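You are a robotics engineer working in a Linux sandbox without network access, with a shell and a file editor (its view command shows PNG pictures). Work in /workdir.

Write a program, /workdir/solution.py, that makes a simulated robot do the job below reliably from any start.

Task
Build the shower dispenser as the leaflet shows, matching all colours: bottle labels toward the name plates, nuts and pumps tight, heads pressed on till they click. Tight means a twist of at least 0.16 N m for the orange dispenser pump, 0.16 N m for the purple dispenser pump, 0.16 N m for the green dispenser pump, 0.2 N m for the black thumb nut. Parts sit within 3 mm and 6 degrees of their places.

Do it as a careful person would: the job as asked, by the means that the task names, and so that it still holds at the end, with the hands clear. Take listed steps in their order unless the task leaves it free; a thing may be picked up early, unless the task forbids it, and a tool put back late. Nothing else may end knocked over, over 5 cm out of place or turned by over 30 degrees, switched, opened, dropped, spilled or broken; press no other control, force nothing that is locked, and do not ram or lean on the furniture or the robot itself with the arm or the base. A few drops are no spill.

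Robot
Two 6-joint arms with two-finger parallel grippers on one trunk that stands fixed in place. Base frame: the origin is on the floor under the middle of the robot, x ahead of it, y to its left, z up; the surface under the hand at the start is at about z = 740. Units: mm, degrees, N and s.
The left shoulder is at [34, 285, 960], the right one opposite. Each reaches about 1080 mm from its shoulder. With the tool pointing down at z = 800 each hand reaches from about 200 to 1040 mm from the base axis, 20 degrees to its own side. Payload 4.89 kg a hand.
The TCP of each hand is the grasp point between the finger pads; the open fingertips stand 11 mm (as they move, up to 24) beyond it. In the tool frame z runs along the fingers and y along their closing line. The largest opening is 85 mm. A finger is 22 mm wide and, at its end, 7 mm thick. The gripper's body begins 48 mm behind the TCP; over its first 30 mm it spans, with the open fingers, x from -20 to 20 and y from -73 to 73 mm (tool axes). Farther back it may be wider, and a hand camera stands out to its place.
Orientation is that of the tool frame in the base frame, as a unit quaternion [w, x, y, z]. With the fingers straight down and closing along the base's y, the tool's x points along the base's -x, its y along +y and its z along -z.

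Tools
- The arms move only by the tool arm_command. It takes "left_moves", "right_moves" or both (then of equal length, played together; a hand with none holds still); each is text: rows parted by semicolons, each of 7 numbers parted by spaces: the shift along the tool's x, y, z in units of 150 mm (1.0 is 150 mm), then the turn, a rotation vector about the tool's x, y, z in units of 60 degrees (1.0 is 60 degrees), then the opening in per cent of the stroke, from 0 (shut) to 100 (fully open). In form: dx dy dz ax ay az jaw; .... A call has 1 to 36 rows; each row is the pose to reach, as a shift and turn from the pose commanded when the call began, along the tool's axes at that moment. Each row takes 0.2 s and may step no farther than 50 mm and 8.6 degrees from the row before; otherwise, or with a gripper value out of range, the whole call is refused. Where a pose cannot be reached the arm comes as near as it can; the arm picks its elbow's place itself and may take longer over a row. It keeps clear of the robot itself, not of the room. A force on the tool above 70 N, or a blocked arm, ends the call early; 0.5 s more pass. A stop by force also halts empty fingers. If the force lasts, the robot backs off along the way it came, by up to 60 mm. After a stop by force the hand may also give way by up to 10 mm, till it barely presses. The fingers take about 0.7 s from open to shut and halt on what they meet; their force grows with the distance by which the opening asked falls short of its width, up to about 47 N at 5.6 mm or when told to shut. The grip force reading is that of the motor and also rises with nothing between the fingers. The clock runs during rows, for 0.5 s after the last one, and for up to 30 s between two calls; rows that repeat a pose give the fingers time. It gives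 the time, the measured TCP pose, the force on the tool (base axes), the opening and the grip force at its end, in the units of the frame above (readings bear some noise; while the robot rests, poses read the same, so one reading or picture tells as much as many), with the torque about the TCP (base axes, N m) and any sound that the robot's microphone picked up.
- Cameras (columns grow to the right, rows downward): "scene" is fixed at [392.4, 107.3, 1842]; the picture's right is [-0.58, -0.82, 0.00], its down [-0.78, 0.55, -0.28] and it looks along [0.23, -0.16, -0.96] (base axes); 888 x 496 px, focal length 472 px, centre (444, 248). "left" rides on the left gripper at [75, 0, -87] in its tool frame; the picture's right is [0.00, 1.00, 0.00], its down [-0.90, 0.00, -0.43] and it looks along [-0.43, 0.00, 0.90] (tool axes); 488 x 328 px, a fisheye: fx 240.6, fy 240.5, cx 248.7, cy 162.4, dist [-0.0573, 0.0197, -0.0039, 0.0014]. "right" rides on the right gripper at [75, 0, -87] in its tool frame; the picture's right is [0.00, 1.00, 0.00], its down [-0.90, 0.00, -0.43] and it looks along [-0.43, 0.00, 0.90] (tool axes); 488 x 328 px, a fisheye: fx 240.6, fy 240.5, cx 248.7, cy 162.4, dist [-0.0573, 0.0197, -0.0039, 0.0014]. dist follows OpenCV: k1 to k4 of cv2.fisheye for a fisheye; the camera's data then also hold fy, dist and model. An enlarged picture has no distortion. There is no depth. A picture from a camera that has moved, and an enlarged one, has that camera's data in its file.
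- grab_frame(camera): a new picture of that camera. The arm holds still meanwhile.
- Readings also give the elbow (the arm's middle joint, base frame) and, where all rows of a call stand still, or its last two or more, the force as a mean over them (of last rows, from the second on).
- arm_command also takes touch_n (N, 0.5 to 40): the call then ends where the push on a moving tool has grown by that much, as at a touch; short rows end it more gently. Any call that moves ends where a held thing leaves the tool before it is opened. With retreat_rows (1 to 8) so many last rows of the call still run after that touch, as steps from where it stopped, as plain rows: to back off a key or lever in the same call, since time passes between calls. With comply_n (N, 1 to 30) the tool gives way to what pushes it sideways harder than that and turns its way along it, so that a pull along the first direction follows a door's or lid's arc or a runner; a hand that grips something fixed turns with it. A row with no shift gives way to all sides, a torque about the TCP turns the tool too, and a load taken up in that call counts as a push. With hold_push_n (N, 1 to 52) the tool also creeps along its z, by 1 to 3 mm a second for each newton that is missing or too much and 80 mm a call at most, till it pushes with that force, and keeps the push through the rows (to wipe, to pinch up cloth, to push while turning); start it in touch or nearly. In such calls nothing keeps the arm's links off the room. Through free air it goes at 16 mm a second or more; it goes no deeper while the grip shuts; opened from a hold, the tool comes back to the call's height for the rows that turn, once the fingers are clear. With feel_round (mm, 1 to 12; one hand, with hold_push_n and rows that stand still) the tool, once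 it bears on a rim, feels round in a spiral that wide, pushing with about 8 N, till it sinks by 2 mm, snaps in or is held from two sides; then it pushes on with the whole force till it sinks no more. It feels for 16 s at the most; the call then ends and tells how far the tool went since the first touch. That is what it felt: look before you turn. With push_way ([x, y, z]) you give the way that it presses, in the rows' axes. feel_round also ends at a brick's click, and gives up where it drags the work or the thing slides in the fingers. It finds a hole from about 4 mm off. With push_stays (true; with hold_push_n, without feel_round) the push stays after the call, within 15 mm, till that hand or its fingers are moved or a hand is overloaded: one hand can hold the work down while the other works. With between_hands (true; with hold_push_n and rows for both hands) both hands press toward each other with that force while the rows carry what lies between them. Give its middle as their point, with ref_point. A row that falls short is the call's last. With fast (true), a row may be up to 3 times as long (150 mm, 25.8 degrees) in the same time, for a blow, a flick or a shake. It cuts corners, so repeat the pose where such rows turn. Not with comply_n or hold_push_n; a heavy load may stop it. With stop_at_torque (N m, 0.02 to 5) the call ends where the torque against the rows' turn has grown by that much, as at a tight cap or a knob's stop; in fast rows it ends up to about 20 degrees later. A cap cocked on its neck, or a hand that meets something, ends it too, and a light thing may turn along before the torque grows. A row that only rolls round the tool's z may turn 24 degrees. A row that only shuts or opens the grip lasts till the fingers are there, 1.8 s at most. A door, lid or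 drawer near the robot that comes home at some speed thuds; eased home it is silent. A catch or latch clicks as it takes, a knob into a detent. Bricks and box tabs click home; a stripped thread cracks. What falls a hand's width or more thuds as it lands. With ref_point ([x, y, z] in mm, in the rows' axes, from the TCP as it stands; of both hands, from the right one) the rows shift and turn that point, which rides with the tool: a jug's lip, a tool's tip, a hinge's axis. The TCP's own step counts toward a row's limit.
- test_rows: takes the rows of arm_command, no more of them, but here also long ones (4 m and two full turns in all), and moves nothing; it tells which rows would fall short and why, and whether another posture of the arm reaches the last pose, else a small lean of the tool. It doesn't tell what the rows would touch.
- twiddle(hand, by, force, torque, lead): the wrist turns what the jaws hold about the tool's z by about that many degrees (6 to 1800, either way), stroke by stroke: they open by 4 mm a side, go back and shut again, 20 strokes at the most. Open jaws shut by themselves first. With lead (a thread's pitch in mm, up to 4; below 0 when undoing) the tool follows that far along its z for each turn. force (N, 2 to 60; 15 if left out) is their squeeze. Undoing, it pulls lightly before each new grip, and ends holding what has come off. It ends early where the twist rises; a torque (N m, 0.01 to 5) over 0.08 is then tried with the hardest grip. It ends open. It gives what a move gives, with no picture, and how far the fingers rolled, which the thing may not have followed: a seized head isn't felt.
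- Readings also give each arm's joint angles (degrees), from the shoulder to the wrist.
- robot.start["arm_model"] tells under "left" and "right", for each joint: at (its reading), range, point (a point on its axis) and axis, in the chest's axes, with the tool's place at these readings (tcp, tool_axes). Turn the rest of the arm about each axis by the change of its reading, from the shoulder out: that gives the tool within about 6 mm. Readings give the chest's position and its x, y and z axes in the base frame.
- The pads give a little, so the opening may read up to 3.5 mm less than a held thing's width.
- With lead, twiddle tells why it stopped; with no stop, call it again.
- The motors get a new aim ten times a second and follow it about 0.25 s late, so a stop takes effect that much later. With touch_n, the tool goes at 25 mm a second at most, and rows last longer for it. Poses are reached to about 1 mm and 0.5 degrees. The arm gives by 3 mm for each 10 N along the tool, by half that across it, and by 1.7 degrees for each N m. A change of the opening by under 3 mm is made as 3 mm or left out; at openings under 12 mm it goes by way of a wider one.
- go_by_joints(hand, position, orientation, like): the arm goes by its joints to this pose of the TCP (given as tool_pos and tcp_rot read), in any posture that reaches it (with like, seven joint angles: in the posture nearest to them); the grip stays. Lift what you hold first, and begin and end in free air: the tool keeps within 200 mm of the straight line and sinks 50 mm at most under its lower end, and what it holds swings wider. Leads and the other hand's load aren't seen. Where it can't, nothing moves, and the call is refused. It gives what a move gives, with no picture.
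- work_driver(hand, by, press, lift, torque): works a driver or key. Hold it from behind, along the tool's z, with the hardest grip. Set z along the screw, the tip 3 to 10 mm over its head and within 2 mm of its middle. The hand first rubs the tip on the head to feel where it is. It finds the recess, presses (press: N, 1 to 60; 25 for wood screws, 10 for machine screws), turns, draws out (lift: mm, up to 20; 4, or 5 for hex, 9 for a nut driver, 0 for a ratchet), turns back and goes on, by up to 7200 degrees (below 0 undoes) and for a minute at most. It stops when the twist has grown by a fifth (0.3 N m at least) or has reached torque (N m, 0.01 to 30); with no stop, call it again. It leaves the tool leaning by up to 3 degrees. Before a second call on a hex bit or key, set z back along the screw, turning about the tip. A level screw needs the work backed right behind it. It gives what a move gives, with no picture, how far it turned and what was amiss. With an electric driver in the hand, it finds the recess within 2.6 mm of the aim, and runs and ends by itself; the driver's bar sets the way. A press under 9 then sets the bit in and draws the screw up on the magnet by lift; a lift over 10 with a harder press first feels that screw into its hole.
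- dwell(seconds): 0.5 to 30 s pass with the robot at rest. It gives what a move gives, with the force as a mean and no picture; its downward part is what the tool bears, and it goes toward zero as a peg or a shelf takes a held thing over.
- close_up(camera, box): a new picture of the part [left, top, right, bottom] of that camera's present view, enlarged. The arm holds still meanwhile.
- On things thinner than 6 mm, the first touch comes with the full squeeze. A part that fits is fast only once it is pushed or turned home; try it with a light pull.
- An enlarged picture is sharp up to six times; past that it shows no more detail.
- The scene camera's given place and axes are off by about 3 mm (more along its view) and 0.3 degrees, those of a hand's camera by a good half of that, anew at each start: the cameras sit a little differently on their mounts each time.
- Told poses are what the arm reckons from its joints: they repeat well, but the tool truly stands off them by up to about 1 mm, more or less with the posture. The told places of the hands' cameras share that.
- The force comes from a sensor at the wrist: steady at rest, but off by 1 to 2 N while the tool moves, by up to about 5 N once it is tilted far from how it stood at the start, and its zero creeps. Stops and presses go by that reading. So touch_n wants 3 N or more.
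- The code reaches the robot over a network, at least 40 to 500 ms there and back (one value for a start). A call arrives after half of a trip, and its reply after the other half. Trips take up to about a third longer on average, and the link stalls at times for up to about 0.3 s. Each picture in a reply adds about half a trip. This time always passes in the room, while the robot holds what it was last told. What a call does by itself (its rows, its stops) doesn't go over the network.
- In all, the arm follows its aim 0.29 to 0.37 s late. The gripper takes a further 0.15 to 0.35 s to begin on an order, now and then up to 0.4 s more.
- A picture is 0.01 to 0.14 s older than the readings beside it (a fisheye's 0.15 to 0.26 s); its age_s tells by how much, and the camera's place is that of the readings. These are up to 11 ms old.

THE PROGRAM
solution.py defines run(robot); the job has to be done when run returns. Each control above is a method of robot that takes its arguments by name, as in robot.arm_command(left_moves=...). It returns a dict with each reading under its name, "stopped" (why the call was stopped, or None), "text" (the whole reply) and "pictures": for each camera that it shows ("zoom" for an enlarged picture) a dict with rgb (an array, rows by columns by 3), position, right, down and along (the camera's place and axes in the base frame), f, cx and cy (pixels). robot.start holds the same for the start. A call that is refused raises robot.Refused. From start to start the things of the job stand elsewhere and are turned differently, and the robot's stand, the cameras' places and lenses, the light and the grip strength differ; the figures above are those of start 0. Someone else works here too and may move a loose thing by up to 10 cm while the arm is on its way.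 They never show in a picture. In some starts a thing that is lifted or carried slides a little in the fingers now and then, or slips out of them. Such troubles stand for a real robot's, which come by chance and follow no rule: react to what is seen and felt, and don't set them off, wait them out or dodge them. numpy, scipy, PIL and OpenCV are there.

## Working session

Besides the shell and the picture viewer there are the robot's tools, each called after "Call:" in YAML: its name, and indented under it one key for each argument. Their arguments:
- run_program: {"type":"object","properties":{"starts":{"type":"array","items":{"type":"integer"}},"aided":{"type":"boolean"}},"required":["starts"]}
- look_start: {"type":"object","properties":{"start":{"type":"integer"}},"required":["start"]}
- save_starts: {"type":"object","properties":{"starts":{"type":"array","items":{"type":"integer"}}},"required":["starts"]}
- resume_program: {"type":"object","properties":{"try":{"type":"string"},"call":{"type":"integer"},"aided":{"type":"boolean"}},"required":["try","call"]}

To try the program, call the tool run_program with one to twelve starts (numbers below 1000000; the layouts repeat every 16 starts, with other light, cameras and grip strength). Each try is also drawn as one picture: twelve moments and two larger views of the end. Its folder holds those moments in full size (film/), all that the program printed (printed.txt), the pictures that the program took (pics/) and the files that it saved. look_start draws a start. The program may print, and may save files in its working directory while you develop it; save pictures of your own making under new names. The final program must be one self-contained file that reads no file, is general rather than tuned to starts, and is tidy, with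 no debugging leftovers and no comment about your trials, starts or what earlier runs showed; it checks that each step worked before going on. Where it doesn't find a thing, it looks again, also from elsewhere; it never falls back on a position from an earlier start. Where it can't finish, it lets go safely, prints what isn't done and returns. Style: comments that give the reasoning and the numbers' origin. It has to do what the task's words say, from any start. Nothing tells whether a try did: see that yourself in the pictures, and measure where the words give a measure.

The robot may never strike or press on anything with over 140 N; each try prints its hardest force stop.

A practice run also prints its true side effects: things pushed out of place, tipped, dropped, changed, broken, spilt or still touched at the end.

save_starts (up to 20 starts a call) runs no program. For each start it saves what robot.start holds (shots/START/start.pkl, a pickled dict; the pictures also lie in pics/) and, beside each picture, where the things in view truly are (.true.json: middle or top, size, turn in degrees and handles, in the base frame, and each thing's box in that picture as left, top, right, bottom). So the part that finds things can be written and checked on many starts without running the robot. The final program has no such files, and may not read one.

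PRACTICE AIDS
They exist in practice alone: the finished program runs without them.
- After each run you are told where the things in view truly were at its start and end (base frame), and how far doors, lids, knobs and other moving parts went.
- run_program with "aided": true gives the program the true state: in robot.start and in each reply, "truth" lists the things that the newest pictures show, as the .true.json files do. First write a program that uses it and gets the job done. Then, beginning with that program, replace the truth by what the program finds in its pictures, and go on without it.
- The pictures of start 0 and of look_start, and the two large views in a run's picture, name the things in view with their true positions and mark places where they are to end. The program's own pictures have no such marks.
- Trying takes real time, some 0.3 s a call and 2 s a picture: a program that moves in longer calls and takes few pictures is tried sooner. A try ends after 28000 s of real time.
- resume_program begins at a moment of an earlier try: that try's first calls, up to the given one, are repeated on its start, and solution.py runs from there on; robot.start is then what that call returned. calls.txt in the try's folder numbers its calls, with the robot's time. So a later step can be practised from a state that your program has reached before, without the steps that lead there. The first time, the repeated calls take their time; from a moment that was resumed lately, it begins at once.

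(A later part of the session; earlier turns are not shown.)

```bash
cd /workdir/dev; ls; wc -l src/*; cat build.sh; cat src/70_job.py
```

```text
build.sh
cases.py
data.py
dev.txt
drop.py
dry.py
e1.py
e2.py
e3.py
e4.py
e5.py
ed.py
heads.py
hooks.py
mc.py
mont.py
rep.py
replay.py
resume.py
spy.py
src
state_0.pkl
t_cal.py
t_chg.py
t_metal.py
t_scene.py
t_watch.py
truth0.json
x0.py
   118 src/00_head.py
   224 src/10_shapes.py
   164 src/20_arm.py
   368 src/30_view.py
   261 src/40_recognise.py
   307 src/50_plan.py
   424 src/60_bench.py
   503 src/70_job.py
  2369 total
#!/bin/bash
# build.sh [extra dev files]: the sources, then whatever overrides them for an experiment
cd /workdir/dev; cat src/*.py "$@" > ../solution.py; python3 -m py_compile ../solution.py && wc -l ../solution.py
# ---------------------------------------------------------------------------------------------
# Handling the parts
# ---------------------------------------------------------------------------------------------

TOUCH = 5.0  # N; the force reading is off by up to 2 N while the tool moves
# A nut or a pump meets its thread this far over its seat, and a head its catch.
STAND_OFF = {NUT: 7.0, PUMP: 6.0, HEAD: 6.0}
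# Pitch, and the twist to reach: the 0.2 and 0.16 N m asked for, with 40 % in hand.
THREADS = {NUT: (1.25, 0.28), PUMP: (3.0, 0.23)}
# The turns about its axis that leave a part the same; the others are round.
ALIKE = {BOTTLE: (0,), HEAD: (0,), BAR: (0, 180)}
# How far the hand may lean on a part that it fits.
LEANS = {BOTTLE: 30, SPACER: 75, BAR: 15, NUT: 0, PUMP: 75, HEAD: 15}
# Where to try again when a part comes down on a rim: two rings, a chamfer's width apart.
RETRIES = [r * turn(a * Z) @ X for r, step in ((1.4, 60), (2.8, 36)) for a in range(0, 360, step)]

# seat is the part's pose in the bracket's frame; mate names the step whose part it goes on.
Step = collections.namedtuple("Step", "name shape colour seat mate")


def stages(colours):
    """The leaflet's steps. The heights add up from the parts' sizes."""
    bays, studs = list(zip(colours, BAY_Y)), list(zip(("left", "right"), STUD_Y))
    return [
        [Step(f"{c} bottle", BOTTLE, c, upright((0, y, 5), 180), None) for c, y in bays],
        [Step(f"{side} spacer", SPACER, None, upright((0, y, 5)), None) for side, y in studs[::-1]],
        [Step("lock bar", BAR, None, upright((0, 0, 100)), None)],
        [Step(f"{side} nut", NUT, "black", upright((0, y, 108)), None) for side, y in studs],
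        [Step(f"{c} pump", PUMP, c, upright((0, y, 113)), f"{c} bottle") for c, y in bays],
        [Step(f"{c} head", HEAD, c, upright((0, y, 138), 180), f"{c} pump") for c, y in bays],
    ]


def is_seated(seen, part):
    """Whether a thing as seen counts as being where a fitted part belongs.

    What is screwed or pressed on may be fast there, so it has to be plainly off to count as loose.
    """
    off, aside = inverse(part.T) @ seen.T, norm((seen.middle - part.middle)[:2])
    if part.shape in STAND_OFF:
        return aside < 5 and tilt_of(off) < 20 and -4 < off[2, 3] < STAND_OFF[part.shape] + 6
    return aside < 2.8 and tilt_of(off) < 5 and off[2, 3] < 2.8 and (part.shape not in ALIKE or abs(yaw_of(off)) < 5)


class Hold:
    """A part in a hand."""

    def __init__(self, arm, thing, grip):
        self.arm, self.thing, self.grip = arm, thing, grip
        # The pads have drawn the part to the middle and squared it; the rest is as it lay.
        seen, planned = inverse(arm.T) @ thing.T, inverse(grip.G)
        self.part = pose(planned[:3, 3] + (seen - planned)[:3, 3] * (1, 0, 1), planned[:3, :3])
        self.sighted = None  # the part's pose in the hand as the camera has it

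    @property
    def firm(self):
        """The opening may read 3.5 mm under a held part's width."""
        return -self.grip.give < self.arm.width - self.grip.width < 3

    def check(self):
        if not self.firm:
            raise Trouble(f"the fingers stand at {self.arm.width:.1f} mm, not on the part")

    def watch(self):
        """Looks whether the part has slid or swung between the pads since the last look."""
        self.check()
        T = self.arm.T
        thing = self.thing.at(T @ (self.part if self.sighted is None else self.sighted))
        views = [self.arm.look(ball(thing.middle, thing.shape.radius + 14)).behind([])]
        pads = apply(T, (tip_reach(self.grip.width) - 6) * Z)
        if self.sighted is None:
            self.sighted = inverse(T) @ fit(thing, views, ways_to_slip(thing, T, pads), (1.5, 1, 1, 0.8)).T
        else:
            slip = inverse(T) @ after_slip(thing, views, T, pads).T @ inverse(self.sighted)
            self.part, self.sighted = slip @ self.part, slip @ self.sighted

    def tool_for(self, goal):
        return goal @ inverse(self.part)

    @property
    def load(self):
        return apply(self.part, self.thing.shape.skin)


class Job:
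    def __init__(self, robot):
        self.bench = Bench(robot)
        self.hold = None
        self.stages, self.done = stages(COLOURS), set()

    def in_place(self, step):
        return Thing(step.shape, self.bench.bracket.T @ step.seat, step.colour)

    # -- Picking up and putting down ----------------------------------------------------------

    def plan(self, thing, pinches, lean, goals, lay=UPRIGHT):
        bench = self.bench
        ground, others = bench.ground(), bench.others(thing)
        obstacles = Obstacles(ground + others)
        things = [thing]
        if thing.shape is SPACER and tilt_of(thing.T) > 45 and lay == UPRIGHT:  # either end may become the top
            things.append(thing.at(thing.T @ pose(2 * SPACER.bulk, turn(180 * Y))))
        options = [(cost, (t, grip)) for t in things
                   for cost, grip in grips(t, obstacles, pinches, range(-lean, lean + 1, 15), lay)]
        return plan_move(bench.arms, ground, others, bench.floor, options, goals)

    def pick(self, plan, listed):
        """Takes the thing as planned; listed is its entry on the map."""
        bench, (arm, thing, grip, opening, _) = self.bench, plan
        bench.take_note(listed)
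        bench.travel(arm, backed_off(thing.T @ grip.G, grip.back), opening)
        # A last look: someone may have moved it while the arm was on its way.
        view = arm.look(ball(thing.middle, thing.shape.radius + 16)).behind(bench.others(listed))
        seen = fit(slide(thing, [view], (3, 3, 0), 0.6)[0], [view], ON_TABLE, (1.5, 1, 1, 0.8))
        painted = paint_on(seen, view) if thing.colour else None
        if support(seen, [view]) < 0.4 or (painted is not None and painted < 0.3):
            bench.replace(listed, None)
            raise Trouble("it is no longer there")
        self.reach_in(arm, seen.T @ grip.G, grip.back)
        bench.replace(listed, None)
        arm.set_jaw(0)
        self.hold = Hold(arm, seen, grip)
        if not self.hold.firm:
            arm.mishaps.append(arm.T)
        self.hold.watch()

    @staticmethod
    def reach_in(arm, T, back):
        """Takes the open fingers round a part, ready to stop if they meet anything."""
        arm.go(backed_off(T, back))
        arm.move(T, touch_n=TOUCH)
        if norm(arm.T[:3, 3] - T[:3, 3]) > 2.5:
            arm.mishaps.append(T)
            arm.go(backed_off(T, back))
            raise Trouble("the fingers did not get round it")

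    def carry(self, goal):
        """Takes the held part to over its goal."""
        hold = self.hold
        self.bench.travel(hold.arm, hold.tool_for(goal), load=hold.load)
        hold.watch()

    def lower(self, goal, reach=4.0):
        """Lets the held part down till it touches; gives its height over the goal."""
        arm, T = self.hold.arm, self.hold.tool_for(goal)
        arm.go(at_height(T, max(arm.T[2, 3], T[2, 3])))
        if arm.T[2, 3] < T[2, 3] + 12 or arm.move(shifted(T, 10 * Z), touch_n=TOUCH):
            arm.move(shifted(T, -reach * Z), step=1.5, touch_n=TOUCH)
        self.hold.check()
        return arm.T[2, 3] - T[2, 3]

    def let_go(self):
        hold, self.hold = self.hold, None
        hold.arm.set_jaw(max(hold.grip.width, hold.arm.width) + LET_GO)
        hold.arm.go(backed_off(hold.arm.T, hold.grip.back))

    def put_down(self, goal):
        self.carry(goal)
        self.lower(goal, reach=8)
        self.bench.loose.append(self.hold.thing.at(self.hold.arm.T @ self.hold.part))
        self.let_go()

    def insert(self, goal):
        """Lets the held part down into its place, trying round it if it lands on a rim."""
        arm = self.hold.arm
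        for aside in [np.zeros(3)] + RETRIES:
            if self.lower(shifted(goal, aside)) < 3.0:
                return
            arm.go(shifted(arm.T, 4 * Z))
            self.hold.watch()
        raise Trouble("it does not go in")

    def free_spots(self, thing):
        """Places on the board with room round them, the roomiest and nearest first."""
        bench = self.bench
        spots = apply(bench.board, [(x, side * y, 0) for x in (-110, -60, -10)
                                    for y in range(170, 340, 40) for side in (1, -1)])
        room = Obstacles(bench.others(thing)).gaps(spots + 20 * Z, 90.0)
        costs = 90 - room + np.linalg.norm(spots - thing.middle, axis=1) / 10
        return spots[np.argsort(costs)[:3]]

    def move_aside(self, thing, lay):
        """Takes a part to a free spot and puts it down in a given way; False if it can't be done."""
        spots = self.free_spots(thing)

        def goals(grip):
            R, lying = turn(swing(grip.up, Z)), abs(grip.up[2]) < 0.8
            R = turn(-heading(R @ (Z if lying else X)) * Z) @ R
            for (rank, spot), yaw in itertools.product(enumerate(spots), range(0, 360, 30)):
                # A part with its top toward the robot is taken with the hand leaning that way.
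                yield 4 * rank + lying * abs(yaw - 180) / 6, resting(thing.shape, turn(yaw * Z) @ R, spot, spot[2])

        pinches, lean = (rough_pinches(thing), 60) if lay == AS_IT_LIES else (PINCHES[thing.shape], 165)
        plan = self.plan(thing, pinches, lean, goals, lay)
        if plan:
            self.pick(plan, thing)
            self.put_down(plan.goal)
        return bool(plan)

    def shove(self, thing):
        """Pushes a part out of a tight spot with the shut fingertips; False if it can't be done."""
        bench = self.bench
        plan = plan_shove(bench.arms, bench.ground(), bench.others(thing), bench.floor, thing)
        if plan:
            arm, T, way = plan
            bench.take_note(thing)
            bench.travel(arm, backed_off(T, 50), opening=0)
            arm.mishaps.append(T)  # should it take a second shove, that is made another way
            if arm.move(T, touch_n=TOUCH):
                arm.move(shifted(T, way), touch_n=20)  # the bar, the heaviest, slides at about 10 N
                gone = max(norm((arm.T - T)[:3, 3]) - Obstacles([thing]).hand_gap(T, 0), 0)
                bench.replace(thing, thing.at(shifted(thing.T, gone * unit(way))))
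            arm.go(backed_off(arm.T, 50))
            arm.way_in = []
        return bool(plan)

    def rearrange(self, thing):
        """Stands a part up at a free spot, or else does what comes nearest to that."""
        lays = {PUMP: (ON_ITS_SIDE,), BAR: (UPRIGHT,)}.get(thing.shape, (UPRIGHT, ON_ITS_SIDE))
        if not (any(self.move_aside(thing, lay) for lay in (*lays, AS_IT_LIES)) or self.shove(thing)):
            raise Trouble("there is no room to take it")

    def free_hand(self, step):
        """Sets down what the hand still holds after a step has failed."""
        bench, hold = self.bench, self.hold
        loose = step.name not in bench.fitted
        if loose and hold.firm:
            home = hold.thing.T
            if step.shape is SPACER or bench.on_bracket(hold.thing):  # a peg is as hard to hit as a stud
                home = upright(self.free_spots(hold.thing)[0], yaw_of(hold.arm.T @ hold.part))
            with contextlib.suppress(Trouble):
                self.put_down(home)
        if self.hold and loose and hold.firm:  # no way home: down to whatever lies under it
            drop = apply(hold.arm.T, hold.load)[:, 2].min() - bench.floor + BOARD_THICK
            with contextlib.suppress(Trouble):
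                hold.arm.move(shifted(hold.arm.T, -drop * Z), touch_n=TOUCH)
        if self.hold:
            with contextlib.suppress(Trouble):
                self.let_go()

    def recover(self, step):
        """Frees the hand, and finds a lost part: till it is on the map, a hand might run into it."""
        bench, hold = self.bench, self.hold
        kind, seated = (step.shape, step.colour), self.in_place(step)
        if hold:
            over_seat = norm((hold.arm.T @ hold.part - seated.T)[:2, 3]) < 25
            self.free_hand(step)
            if over_seat and kind in bench.missing() and step.name not in bench.fitted:
                bench.fitted[step.name] = seated  # it may have fallen in
                with contextlib.suppress(Trouble):
                    self.inspect(step)
        if kind in bench.missing():
            with contextlib.suppress(Trouble):
                bench.survey([kind])
        # Till the bar holds them, the bottles may have been knocked: they get another look.
        if hold and "lock bar" not in bench.fitted and not any(map(bench.on_bracket, bench.loose)):
            self.done -= {bottle.name for bottle in self.stages[0]}

    # -- Fitting ------------------------------------------------------------------------------

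    def measure_seat(self, arm, step):
        """Where a part has to go, as this arm sees it."""
        bench = self.bench
        nominal = self.in_place(step).T
        mate = bench.fitted.get(step.mate, bench.bracket)
        whole = step.shape in (BOTTLE, BAR)
        top = apply(bench.bracket.T, (*step.seat[:2, 3], max(STUD_TOP, step.seat[2, 3]) - 2))
        views = bench.study(arm, mate.points if whole else ball(top, 8), mate)
        ways = ON_TABLE if whole else FREE[:, :2]
        seen = fit(slide(mate, views, (3, 3, 0), 0.5)[0], views, ways, (1.2, 1, 0.8, 0.8))
        if support(seen, views) < 0.4:
            raise Trouble("its place is not to be seen")
        if whole:
            bench.bracket = seen
        if step.mate:
            return pose((*seen.T[:2, 3], nominal[2, 3]), nominal[:3, :3])
        return seen.T @ step.seat

    def adopt(self, thing):
        """Lists a loose thing as fitted if it is on its seat: the whole might come up with it."""
        for step in itertools.chain(*self.stages):
            part = self.in_place(step)
            if (part.shape, part.colour) == (thing.shape, thing.colour) and is_seated(thing, part):
                self.bench.replace(thing, None)
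                self.bench.fitted[step.name] = part
                return True
        return False

    def place(self, step):
        """Takes a part to its place, and keeps hold of it.

        False if it was there already, or lay so badly that it has only been set down better.
        """
        bench, nominal = self.bench, self.in_place(step).T
        thing = bench.locate(step.shape, step.colour, nominal[:3, 3])
        if step.shape in STAND_OFF and self.adopt(thing):
            return False
        stand_off = STAND_OFF.get(step.shape, 0) * Z
        spins = [upright((0, 0, 0), a) for a in ALIKE.get(step.shape, range(0, 360, 30))]
        pinches = [pinch for pinch in PINCHES[step.shape] if pinch.cost == 0]
        plan = self.plan(thing, pinches, LEANS[step.shape],
                         lambda grip: [(0, shifted(nominal, stand_off) @ spin) for spin in spins])
        if not plan:
            self.rearrange(thing)
            return False
        seat = self.measure_seat(plan.arm, step)
        goal = seat @ inverse(nominal) @ plan.goal
        self.pick(plan, thing)
        self.carry(goal)
        self.insert(goal)
        bench.fitted[step.name] = Thing(step.shape, seat, step.colour)
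        return True

    def stance_over(self, step, height, opening, yaws=(0, -45, 45, -90, 90)):
        """An arm and an upright tool pose, with the fingertips this high on a fitted part."""
        bench = self.bench
        part = bench.fitted[step.name]
        obstacles = Obstacles(bench.others(part))
        tcp = part.T[:3, 3] + (height + tip_reach(opening)) * Z
        stances = [(arm, tool_down(tcp, yaw)) for arm in bench.arms for yaw in yaws]
        stances = [(arm, T) for arm, T in stances
                   if arm.reaches(shifted(T, 45 * Z)) and obstacles.hand_gap(T, opening + LET_GO) > 1]
        if not stances:
            raise Trouble("no hand gets at it")
        return min(stances, key=lambda s: norm(s[0].T[:3, 3] - tcp) + abs(s[0].solve(s[1]).roll)
                   + 10 * s[0].dislike(s[1]))

    def regrip(self, step, height, **options):
        """Puts the open fingers upright round a part that stands this far over its seat."""
        pinch = PINCHES[step.shape][0]
        arm, T = self.stance_over(step, height + 3.5, pinch.width, **options)
        grip = Grip(inverse(shifted(self.bench.fitted[step.name].T, height * Z)) @ T, pinch.width, pinch.give, Z, 45)
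        self.bench.travel(arm, backed_off(T, grip.back), pinch.width + LET_GO)
        self.reach_in(arm, T, grip.back)
        self.hold = Hold(arm, self.bench.fitted[step.name].at(T @ inverse(grip.G)), grip)

    def twiddle(self, by, lead, **options):
        """Turns what the hand is round; gives the degrees that the fingers rolled."""
        arm = self.hold.arm
        arm.call("twiddle", hand=arm.side, by=by, force=15, lead=lead, **options)
        arm.jaw = min(arm.width, FULL_OPEN)
        rolled = re.search(r"fingers rolled: (-?[\d.]+)", arm.text)
        return float(rolled[1]) if rolled else 0.0

    def tighten(self, step, height):
        """Screws a nut or pump down till the twist is reached."""
        lead, torque = THREADS[step.shape]
        hold = self.hold
        if hold:
            tips = apply(inverse(hold.part), tip_reach(hold.grip.width) * Z)
            if tilt_of(hold.part) < 176 or norm(tips[:2]) > 2 or tips[2] > 7:
                self.let_go()  # the wrist has to turn about the part's axis, with a full grip
        if not self.hold:
            self.regrip(step, height)
        left = 1.6 * 360 * STAND_OFF[step.shape] / lead
        while left > 0:
            left -= max(self.twiddle(1800, lead, torque=torque), 200)
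            if "rose to the torque" in self.hold.arm.text:
                return self.let_go()
            if self.hold.arm.stopped:
                break
        self.let_go()
        raise Trouble("it does not get tight")

    @staticmethod
    def push(arm, forces, stir=0.0):
        """Presses down harder and harder, stirring by so many mm; True as soon as it clicks."""
        arm.heard = ""
        for force in forces:
            rows = [(shifted(arm.T, stir * turn(a * Z) @ X), arm.jaw) for a in range(0, 420, 60)]
            arm.play(rows + [(arm.T, arm.jaw)], hold_push_n=force, push_way=(-arm.T[2, :3]).tolist())
            if "snap" in arm.heard:
                return True
        return False

    def press(self, step, height):
        """Presses a head on till it clicks.

        The grip keeps it straight till it sticks on its stem, which takes 20 N. The grip slides
        at about 30 N, so the rest is for the shut fingertips.
        """
        if self.hold:
            arm, seated = self.hold.arm, self.hold.tool_for(self.bench.fitted[step.name].T)
            clicked = self.push(arm, [16])
            if not clicked and (arm.T - seated)[2, 3] > STAND_OFF[HEAD] + 0.8:  # on the stem's rim
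                clicked = self.push(arm, (10, 10), stir=1.5)
            clicked = clicked or self.push(arm, (21, 26))
            self.let_go()
            if clicked:
                return
        arm, T = self.stance_over(step, HEAD.points[:, 2].max() + height, 0)
        self.bench.travel(arm, shifted(T, 15 * Z), opening=0)
        arm.move(shifted(T, -5 * Z), step=2.0, touch_n=TOUCH)
        self.push(arm, (22, 30, 38, 46, 52))
        arm.go(shifted(T, 25 * Z))

    def align(self, step, height, turned):
        """Turns a head back on its stem, with less twist than would loosen the pump."""
        yaw = yaw_of(self.bench.fitted[step.name].T) + turned
        self.regrip(step, height, yaws=[yaw + a + b for a in (0, 180) for b in (0, -20, 20)])
        arm = self.hold.arm
        arm.set_jaw(0)
        self.hold.check()
        arm.move(pose(arm.T[:3, 3], turn(-turned * Z) @ arm.T[:3, :3]), stop_at_torque=0.12)
        self.let_go()

    def sight(self, part, views):
        """A fitted part as these views show it, or None.

        Two views tell the tilt of a small part poorly, so a tilt has to fit clearly better than none.
        """
        guesses = [part.at(part.T @ upright(up * Z, yaw)) for up in np.arange(0, STAND_OFF.get(part.shape, 0) + 3, 2)
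                   for yaw in ((0, -12, 12) if part.shape is HEAD else (0,))]
        fits = [(fit(guess, views, ways, CLOSING_IN[2:]), handicap)
                for guess in guesses for ways, handicap in ((LEVEL, 0), (FREE, 0.03))]
        seen = max(fits, key=lambda f: support(f[0], views) - f[1])[0]
        if plain_to_see(seen, views):
            return seen
        return recognise(part.shape, part.colour, views, part.middle, self.bench.ground() + self.bench.others(part))

    def inspect(self, step):
        """Looks at a fitted part; gives its height over its seat, its turn and its tilt.

        A part that two looks from different sides find gone, or askew, is no longer listed as fitted.
        """
        bench, views, askew = self.bench, [], None
        part = bench.fitted[step.name]
        for _ in range(2):
            views = bench.study(bench.nearest_arm(part.middle), part.points, part, views)[-2:]
            seen = self.sight(part, views)
            if seen and is_seated(seen, part) and not (
                    step.shape is BOTTLE and any((sign or 0) > 0.2 for sign in label_signs(seen, views)[1:])):
                off = inverse(part.T) @ seen.T
                return off[2, 3], yaw_of(off) if step.shape in ALIKE else 0.0, tilt_of(off)
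            askew = seen or askew
        del bench.fitted[step.name]
        bench.replace(None, askew)
        raise Trouble("it sits askew" if askew else "it is not in its place")

    def fasten(self, step, height, turned):
        """Does what a part needs once it is on its seat, and leaves it."""
        if step.shape in THREADS:
            self.tighten(step, height)
        elif step.shape is HEAD:
            if abs(turned) > 3:
                self.align(step, height, turned)
            if height > 1.5:
                self.press(step, height)
        else:
            self.let_go()

    def fit_part(self, step):
        """One attempt at a step, from wherever an earlier one has left the part."""
        if step.name not in self.bench.fitted:
            if not self.place(step):
                return
            self.fasten(step, STAND_OFF.get(step.shape, 0), 0.0)
        elif step.shape in STAND_OFF:
            self.fasten(step, *self.inspect(step)[:2])
        height, turned, tilt = self.inspect(step)
        # The task allows 3 mm and 6 degrees; the rest is kept for the error of the measure.
        if step.shape in STAND_OFF and (height > 2.5 or abs(turned) > 4.5 or tilt > 5):
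            raise Trouble(f"it stands {height:.1f} mm high, turned by {turned:.0f} and tilted by {tilt:.0f} degrees")
        self.done.add(step.name)

    def open_steps(self):
        """The steps still to do, stage by stage."""
        return [steps for steps in ([s for s in stage if s.name not in self.done] for stage in self.stages) if steps]

    def assemble(self):
        """Works through the stages. Within one the order is free, so a troublesome part waits its turn."""
        attempts, troubles = collections.Counter(), collections.Counter()
        while self.open_steps():
            steps = [s for s in self.open_steps()[0] if troubles[s.name] < 7 and attempts[s.name] < 20]
            if not steps:
                raise Trouble("the stages that follow build on this one")
            step = min(steps, key=lambda s: troubles[s.name])
            attempts[step.name] += 1
            try:
                self.fit_part(step)
            except Trouble as trouble:
                print(f"{step.name}: {trouble}")
                troubles[step.name] += 1
                self.recover(step)

    def build(self):
        self.bench.take_bearings()
        self.stages = stages(self.bench.colours)
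        self.bench.survey([(BOTTLE, colour) for colour in COLOURS])
        self.assemble()


def run(robot):
    job = Job(robot)
    try:
        job.build()
    except Trouble as trouble:
        print(trouble)
    for arm in job.bench.arms:
        with contextlib.suppress(Trouble):
            job.bench.park(arm)
    undone = [step.name for step in itertools.chain(*job.open_steps())]
    print("Not done: " + ", ".join(undone) if undone else "The dispenser is built.")
```

```bash
cd /workdir/dev; ./build.sh; timeout 550 python3 dry.py 0,3 2>&1 | tail -20; cat hooks.py spy.py drop.py
```

```text
2369 ../solution.py
   (added hidden head)
start 0 [635. -90.]
      black nut left w 26 open 42 tip [-0.8  5.9  4.5] yaw/lean -116 55 -> -22 0 tilt 55->0
   done 14 clock 828 cpu 26
start 3 [635.  60.]
      purple bottle left w 44 open 60 tip [ 0.  14.5 74.1] yaw/lean -90 15 -> -90 75 tilt 90->0
   done 14 clock 832 cpu 27
spy(Bench,'calibrate',lambda r,b,a:f'{a.side} level {r:.2f} {vs(b.bracket)} cam {r1(a.camera.error[:3,3])} {r1(turn_of(a.camera.error[:3,:3])*10)}/10 sup {support.last:.2f} {b.colours} tint {r1(a.camera.tint*100)}')
spy(None,'recognise',lambda r,s,c,v,n,l,hint=None:case('rec',s,c,v,n,l,r,hint) or (f'{vs(r)} sup {support(r,v):.2f}' if r else f'no {nm(Thing(s,None,c))} at {r1(n)}'))
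spy(Bench,'survey',lambda r,b,*a:f'loose {len(b.loose)} missing {[nm(Thing(s,None,c)) for s,c in b.missing()]}')
spy(Bench,'measure',lambda r,b,a,t:f'{a.side} {vs(r)} sup {support.last:.2f}')
def _pl(r,*a,**k):
    if not r: return 'none'
    x,y=yaw_and_lean(r.thing.T@r.grip.G),yaw_and_lean(r.goal@r.grip.G)
    return f'{r.arm.side} w {r.grip.width} open {r.opening} tip {r1(apply(r.grip.G,tip_reach(r.grip.width)*Z))} yaw/lean {x[0]:.0f} {norm(x[1]):.0f} -> {y[0]:.0f} {norm(y[1]):.0f}'
spy(Job,'plan',_pl)
spy(Job,'measure_seat',lambda r,j,a,s:f'{r1(r[:3,3])} yaw {yaw_of(r):.1f} vs nominal {r1((r-j.bench.bracket.T@s.seat)[:3,3])} sup {support.last:.2f}')
_watch=Hold.watch
def watch(h):
    before=h.part.copy(),None if h.sighted is None else h.sighted.copy()
    try: _watch(h)
    except Trouble as e: note('  ! watch',e); raise
    case('watch',h.thing,h.grip,h.arm.T,before,h.part,Spy.view)
    d=h.part@inverse(before[0])
    note('watch',f'w {h.arm.width}','' if np.allclose(d,np.eye(4)) else f'SLIP {r1((h.part-before[0])[[0,2],3])} {r1(turn_of(d[:3,:3])[1])}',f'sup {support(h.thing.at(h.arm.T@h.sighted),[Spy.view.behind([])]):.2f}',vs(h.thing.at(h.arm.T@h.part)))
Hold.watch=watch
spy(Job,'lower',lambda r,j,*a,**k:f'{r:.1f}')
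_pts=plain_to_see
def plain_to_see(thing,views):
    plain_to_see.last=(thing,views); return _pts(thing,views)
def _in(r,j,s):
    t,v=plain_to_see.last; case('insp',j.bench.fitted[s.name],v,t)
    return f'{s.name}: high {r[0]:.1f} turned {r[1]:.1f} {vs(t)} sup {support(t,v):.2f} paint {[round(paint_on(t,x) or -1,2) for x in v] if t.colour else ""}'
spy(Job,'inspect',_in)
spy(None,'plan_shove',lambda r,*a:'none' if not r else f'{r.arm.side} at {r1(r.T[:3,3])} way {r1(r.way)} yaw {yaw_and_lean(r.T)[0]:.0f} lean {r1(yaw_and_lean(r.T)[1])}')
spy(Job,'shove',lambda r,*a:str(r))
spy(Job,'move_aside',lambda r,j,t,lay:f'{lay} {r}')
for _n in 'pick carry insert tighten press rearrange let_go regrip put_down'.split(): spy(Job,_n,lambda *a,**k:None)
spy(Job,'align',lambda r,j,*a:f'{a[1:]}')
_survey=Bench.survey; _wide=Bench.wide_view; _over=Bench.overview; _fc=Bench.follow_changes; _ex=Bench.examine
def keep_truth():
    for t in Spy.truth:
        if not any(u['name']==t['name'] and norm(vec(*u['centre'])-t['centre'])<6 for u in Spy.truths): Spy.truths.append(t)
Spy.truths=[]
def wide_view(self,arm,stance): v=_wide(self,arm,stance); keep_truth(); return v
def overview(self): v=_over(self); keep_truth(); Spy.scene=v; return v
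def survey(self,wanted):
    Spy.truths=[]; _survey(self,wanted)
    for shape,colour in wanted[:len(wanted)==1]:
        for t in Spy.truths:
            if shp(t['name']) is shape and (colour is None or colour in t['name']): note('  truth',t['name'],t['yaw'],t['tilt'],'rel',r1(apply(inverse(self.board),t['centre'])))
def follow_changes(self,shape,colour,views):
    note('  changes'); case('chg',(shape,colour),[(v.picture,v.camera,v.hand) for v in views],self,Spy.truths); return _fc(self,shape,colour,views)
def examine(self,kinds,point,radius,hint=None):
    note('  examine',r1(apply(inverse(self.board),point)),radius); return _ex(self,kinds,point,radius,hint)
Bench.survey,Bench.wide_view,Bench.overview,Bench.follow_changes,Bench.examine=survey,wide_view,overview,follow_changes,examine
spy(None,'find_board',lambda r,v,l:case('board',v,r) or r1(r[:3,3])+' %.1f'%yaw_of(r))
spy(None,'find_leaflet',lambda r,v,b:case('leaf',v,r) or r1(apply(inverse(b),r.T[:3,3]))+' %.0f'%heading(r.T[:3,1]))
_push=Job.push
def push(arm,forces,stir=0.0):
    r=_push(arm,forces,stir); note('  push',forces,stir,'z',arm.T[2,3].round(1),'F',arm.force,r); return r
Job.push=staticmethod(push)
_fit_part=Job.fit_part
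def fit_part(self,step):
    note('=====',step.name)
    if not self.hold:
        with open(f'state_{Spy.n}.pkl','wb') as f: P(f).dump(self)
    return _fit_part(self,step)
Job.fit_part=fit_part
_run=run
def run(robot):
    try: _run(Spy(robot))
    except Exception: note(traceback.format_exc()); print(traceback.format_exc(limit=-2))
    print('clock',Spy.clock,'calls',Spy.n)


# ======================= development only =======================
import pickle, time, traceback, io, os, sys
NAMES={n:globals()[n] for n in 'BOTTLE SPACER BAR NUT PUMP HEAD BRACKET LEAFLET_ROOM WOODWORK BOARD'.split()}
def nm(t): return (t.colour or '')[:3]+'-'+[n for n,s in NAMES.items() if s is t.shape][0].lower()
def shp(n):
    for k,sh in (('bottle',BOTTLE),('spacer',SPACER),('bar',BAR),('nut',NUT),('head',HEAD),('dispenser pump',PUMP),('bracket',BRACKET)):
        if k in n: return sh
LIMIT=2700
class Spy:
    n=0; pics=0; clock=0; truth=[]; out=None
    def __init__(s,robot):
        s.robot=robot; s.start=robot.start; s.Refused=robot.Refused; s.f=open('replies.pkl','wb'); s.keep('start',{},robot.start,True)
    def keep(s,name,k,r,full=False):
        Spy.clock=r.get('clock',Spy.clock)
        if r.get('truth'): Spy.truth=r['truth']
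        q=dict(r)
        if not full: q['pictures']={c:{a:b for a,b in p.items() if a!='rgb'} for c,p in r.get('pictures',{}).items()}
        pickle.dump((Spy.n,name,k,q),s.f); s.f.flush()
    def __getattr__(s,name):
        def f(**k):
            try: r=getattr(s.robot,name)(**k)
            except s.robot.Refused as e:
                Spy.n+=1; pickle.dump((Spy.n,name,k,str(e)),s.f); note('REFUSED',name,e); raise
            Spy.n+=1
            for p in r.get('pictures',{}).values(): p['k']=Spy.pics; Spy.pics+=1
            s.keep(name,k,r)
            if Spy.clock>LIMIT and not hasattr(Spy,'over'): Spy.over=1; raise TimeoutError
            ex=[l[:150] for l in r['text'].split('\n') if l and not l.startswith(('left_','right_','chest','clock','left j','right j','stopped in row','stops so far','hardest press'))]
            if name in('arm_command','twiddle','dwell') and (ex or r['stopped']):
                h=k.get('hand') or ('left' if 'left_moves' in k else 'right')
                note('   .',name[:4],h[0],r[h+'_tool_pos'],'F',r[h+'_ft_force'],'w',r[h+'_gripper_width'],'|'.join(ex))
            return r
        return f
def note(*a):
    if Spy.out is None: Spy.out=open('dev.txt','w')
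    print(f'{Spy.n:4d} {Spy.clock:6.0f}',*a,file=Spy.out,flush=True)
def r1(v): return '('+' '.join('%.1f'%x for x in np.ravel(v))+')'
def vs(t):
    if t is None: return 'None'
    p=t.shape.points; c=apply(t.T,(p.min(0)+p.max(0))/2)
    s=f'{nm(t)} {r1(c)} yaw {yaw_of(t.T):.1f} tilt {tilt_of(t.T):.1f}'
    tr=[x for x in Spy.truth if shp(x['name']) is t.shape and (t.colour is None or t.colour in x['name'])]
    if tr:
        x=min(tr,key=lambda x:norm(c-x['centre'])); per={BOTTLE:360,HEAD:360,BAR:180,BRACKET:180}.get(t.shape)
        s+=f" | err {r1(c-x['centre'])}"+(f" dyaw {wrap(yaw_of(t.T)-x['yaw']+90,per):.1f}" if per else '')+f" ttilt {x['tilt']}"
    return s
def spy(cls,name,after):
    old=getattr(cls,name) if cls else globals()[name]
    def f(*a,**k):
        t0=time.process_time()
        try: r=old(*a,**k)
        except Trouble as e:
            note('  !',name,e); raise
        msg=after(r,*a,**k)
        if msg is not None: note(name,msg,*(['cpu %.1f'%(time.process_time()-t0)] if time.process_time()-t0>2 else []))
        return r
    if cls: setattr(cls,name,f)
    else: globals()[name]=f
class P(pickle.Pickler):
    ids={}
    def persistent_id(s,o):
        if isinstance(o,Spy): return 'robot'
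        if isinstance(o,dict) and 'rgb' in o and 'k' in o: return ('pic',{k:v for k,v in o.items() if k!='rgb'})
        if isinstance(o,View): return ('view',o.meta,o.camera.error.copy(),o.camera.tint.copy(),[(t.T,t.shape.blocks[0].centre[1]*2-8) for t in o.hand if len(o.hand)==1],np.minimum(np.dstack([o.depth,o.screen])[2::4,2::4],6e4).astype("f2"))
        if isinstance(o,type) and globals().get(o.__name__) is o and o.__module__==Job.__module__: return 'class '+o.__name__
        if isinstance(o,Shape):
            for n,x in NAMES.items():
                if x is o: return n
def unpickler(f,robot=None,folder=None):
    class U(pickle.Unpickler):
        def persistent_load(s,i):
            if i[0]=='pic':
                files=sorted((x for x in os.listdir(folder+'/pics') if x.endswith('png') and not x.startswith('000_')),key=lambda x:int(x.split('_')[0]))
                return dict({k:v for k,v in i[1].items() if k!='k'},rgb=cv2.imread(f"{folder}/pics/{files[i[1]['k']]}")[...,::-1].copy())
            if i[0]=='rgb':
                files=sorted((x for x in os.listdir(folder+'/pics') if x.endswith('png') and not x.startswith('000_')),key=lambda x:int(x.split('_')[0]))
                return cv2.imread(f'{folder}/pics/{files[i[1]]}')[...,::-1].copy()
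            if i[0]=='view':
                _,meta,err,tint,hand,depth=i; c=Camera(); c.error,c.tint=err,tint
                files=sorted((x for x in os.listdir(folder+'/pics') if x.endswith('png') and not x.startswith('000_')),key=lambda x:int(x.split('_')[0]))
                v=View(dict(meta,rgb=cv2.imread(f"{folder}/pics/{files[meta['k']]}")[...,::-1].copy()),c,[Thing(Shape(finger_blocks(w)+HAND_BODY[:1]),T) for T,w in hand])
                d=cv2.resize(depth.astype("f4"),v.light.shape[::-1],interpolation=cv2.INTER_NEAREST); v.depth,v.screen=(d,d) if d.ndim==2 else (d[...,0],d[...,1]); v.file=files[meta['k']]; return v
            return robot if i=='robot' else globals()[i[6:]] if i.startswith('class ') else NAMES[i]
    return U(f)
_init=View.__init__
def _vi(self,picture,*a): _init(self,picture,*a); self.meta={k:v for k,v in picture.items() if k!='rgb'}
View.__init__=_vi
_look=Arm.look
def _lk(self,points): Spy.view=_look(self,points); return Spy.view
Arm.look=_lk
def case(kind,*data):
    with open(f'case_{kind}_{Spy.n:04d}_{len(case.seen)}.pkl','wb') as f: P(f).dump((Spy.truth,*data))
    case.seen.append(kind)
case.seen=[]
_support=support
def support(thing,views):
    support.last=_support(thing,views); return support.last
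support.last=0

# ---- fault injection, practice only ----
LIMIT=4200
class Drop:
    rng=None; seen=set(); armed=False; trials=0
    P={BOTTLE:0.2,SPACER:0.5,BAR:0.6,NUT:0.4,PUMP:0.4,HEAD:0.4}
_place=Job.place
def place(self,step):
    if Drop.rng is None: Drop.rng=np.random.default_rng(int(abs(self.bench.robot.start['left_tool_pos'][0]*1000+self.bench.board[0,3]*77)))
    Drop.step=step
    if step.name not in Drop.seen:
        Drop.seen.add(step.name); Drop.armed=Drop.rng.random()<Drop.P[step.shape]
    return _place(self,step)
Job.place=place
_carry=Job.carry
def carry(self,goal):
    if not Drop.armed: return _carry(self,goal)
    Drop.armed=False; hold=self.hold; arm=hold.arm
    self.bench.park(self.bench.arms[arm is self.bench.arms[0]])
    def play(rows,**o):
        del arm.play
        k=int(Drop.rng.uniform(0.15,0.85)*len(rows))
        arm.play(rows[:k]+[(T,hold.grip.width+8) for T,_ in (rows+rows[-1:]*5)[k:k+5]])
        note('DROP',nm(hold.thing),f'row {k} of {len(rows)}',r1(arm.T[:3,3])); Drop.kind=hold.thing.shape,hold.thing.colour
        raise Trouble('dropped on purpose; left the tool')
    arm.play=play
    _carry(self,goal)
Job.carry=carry
```

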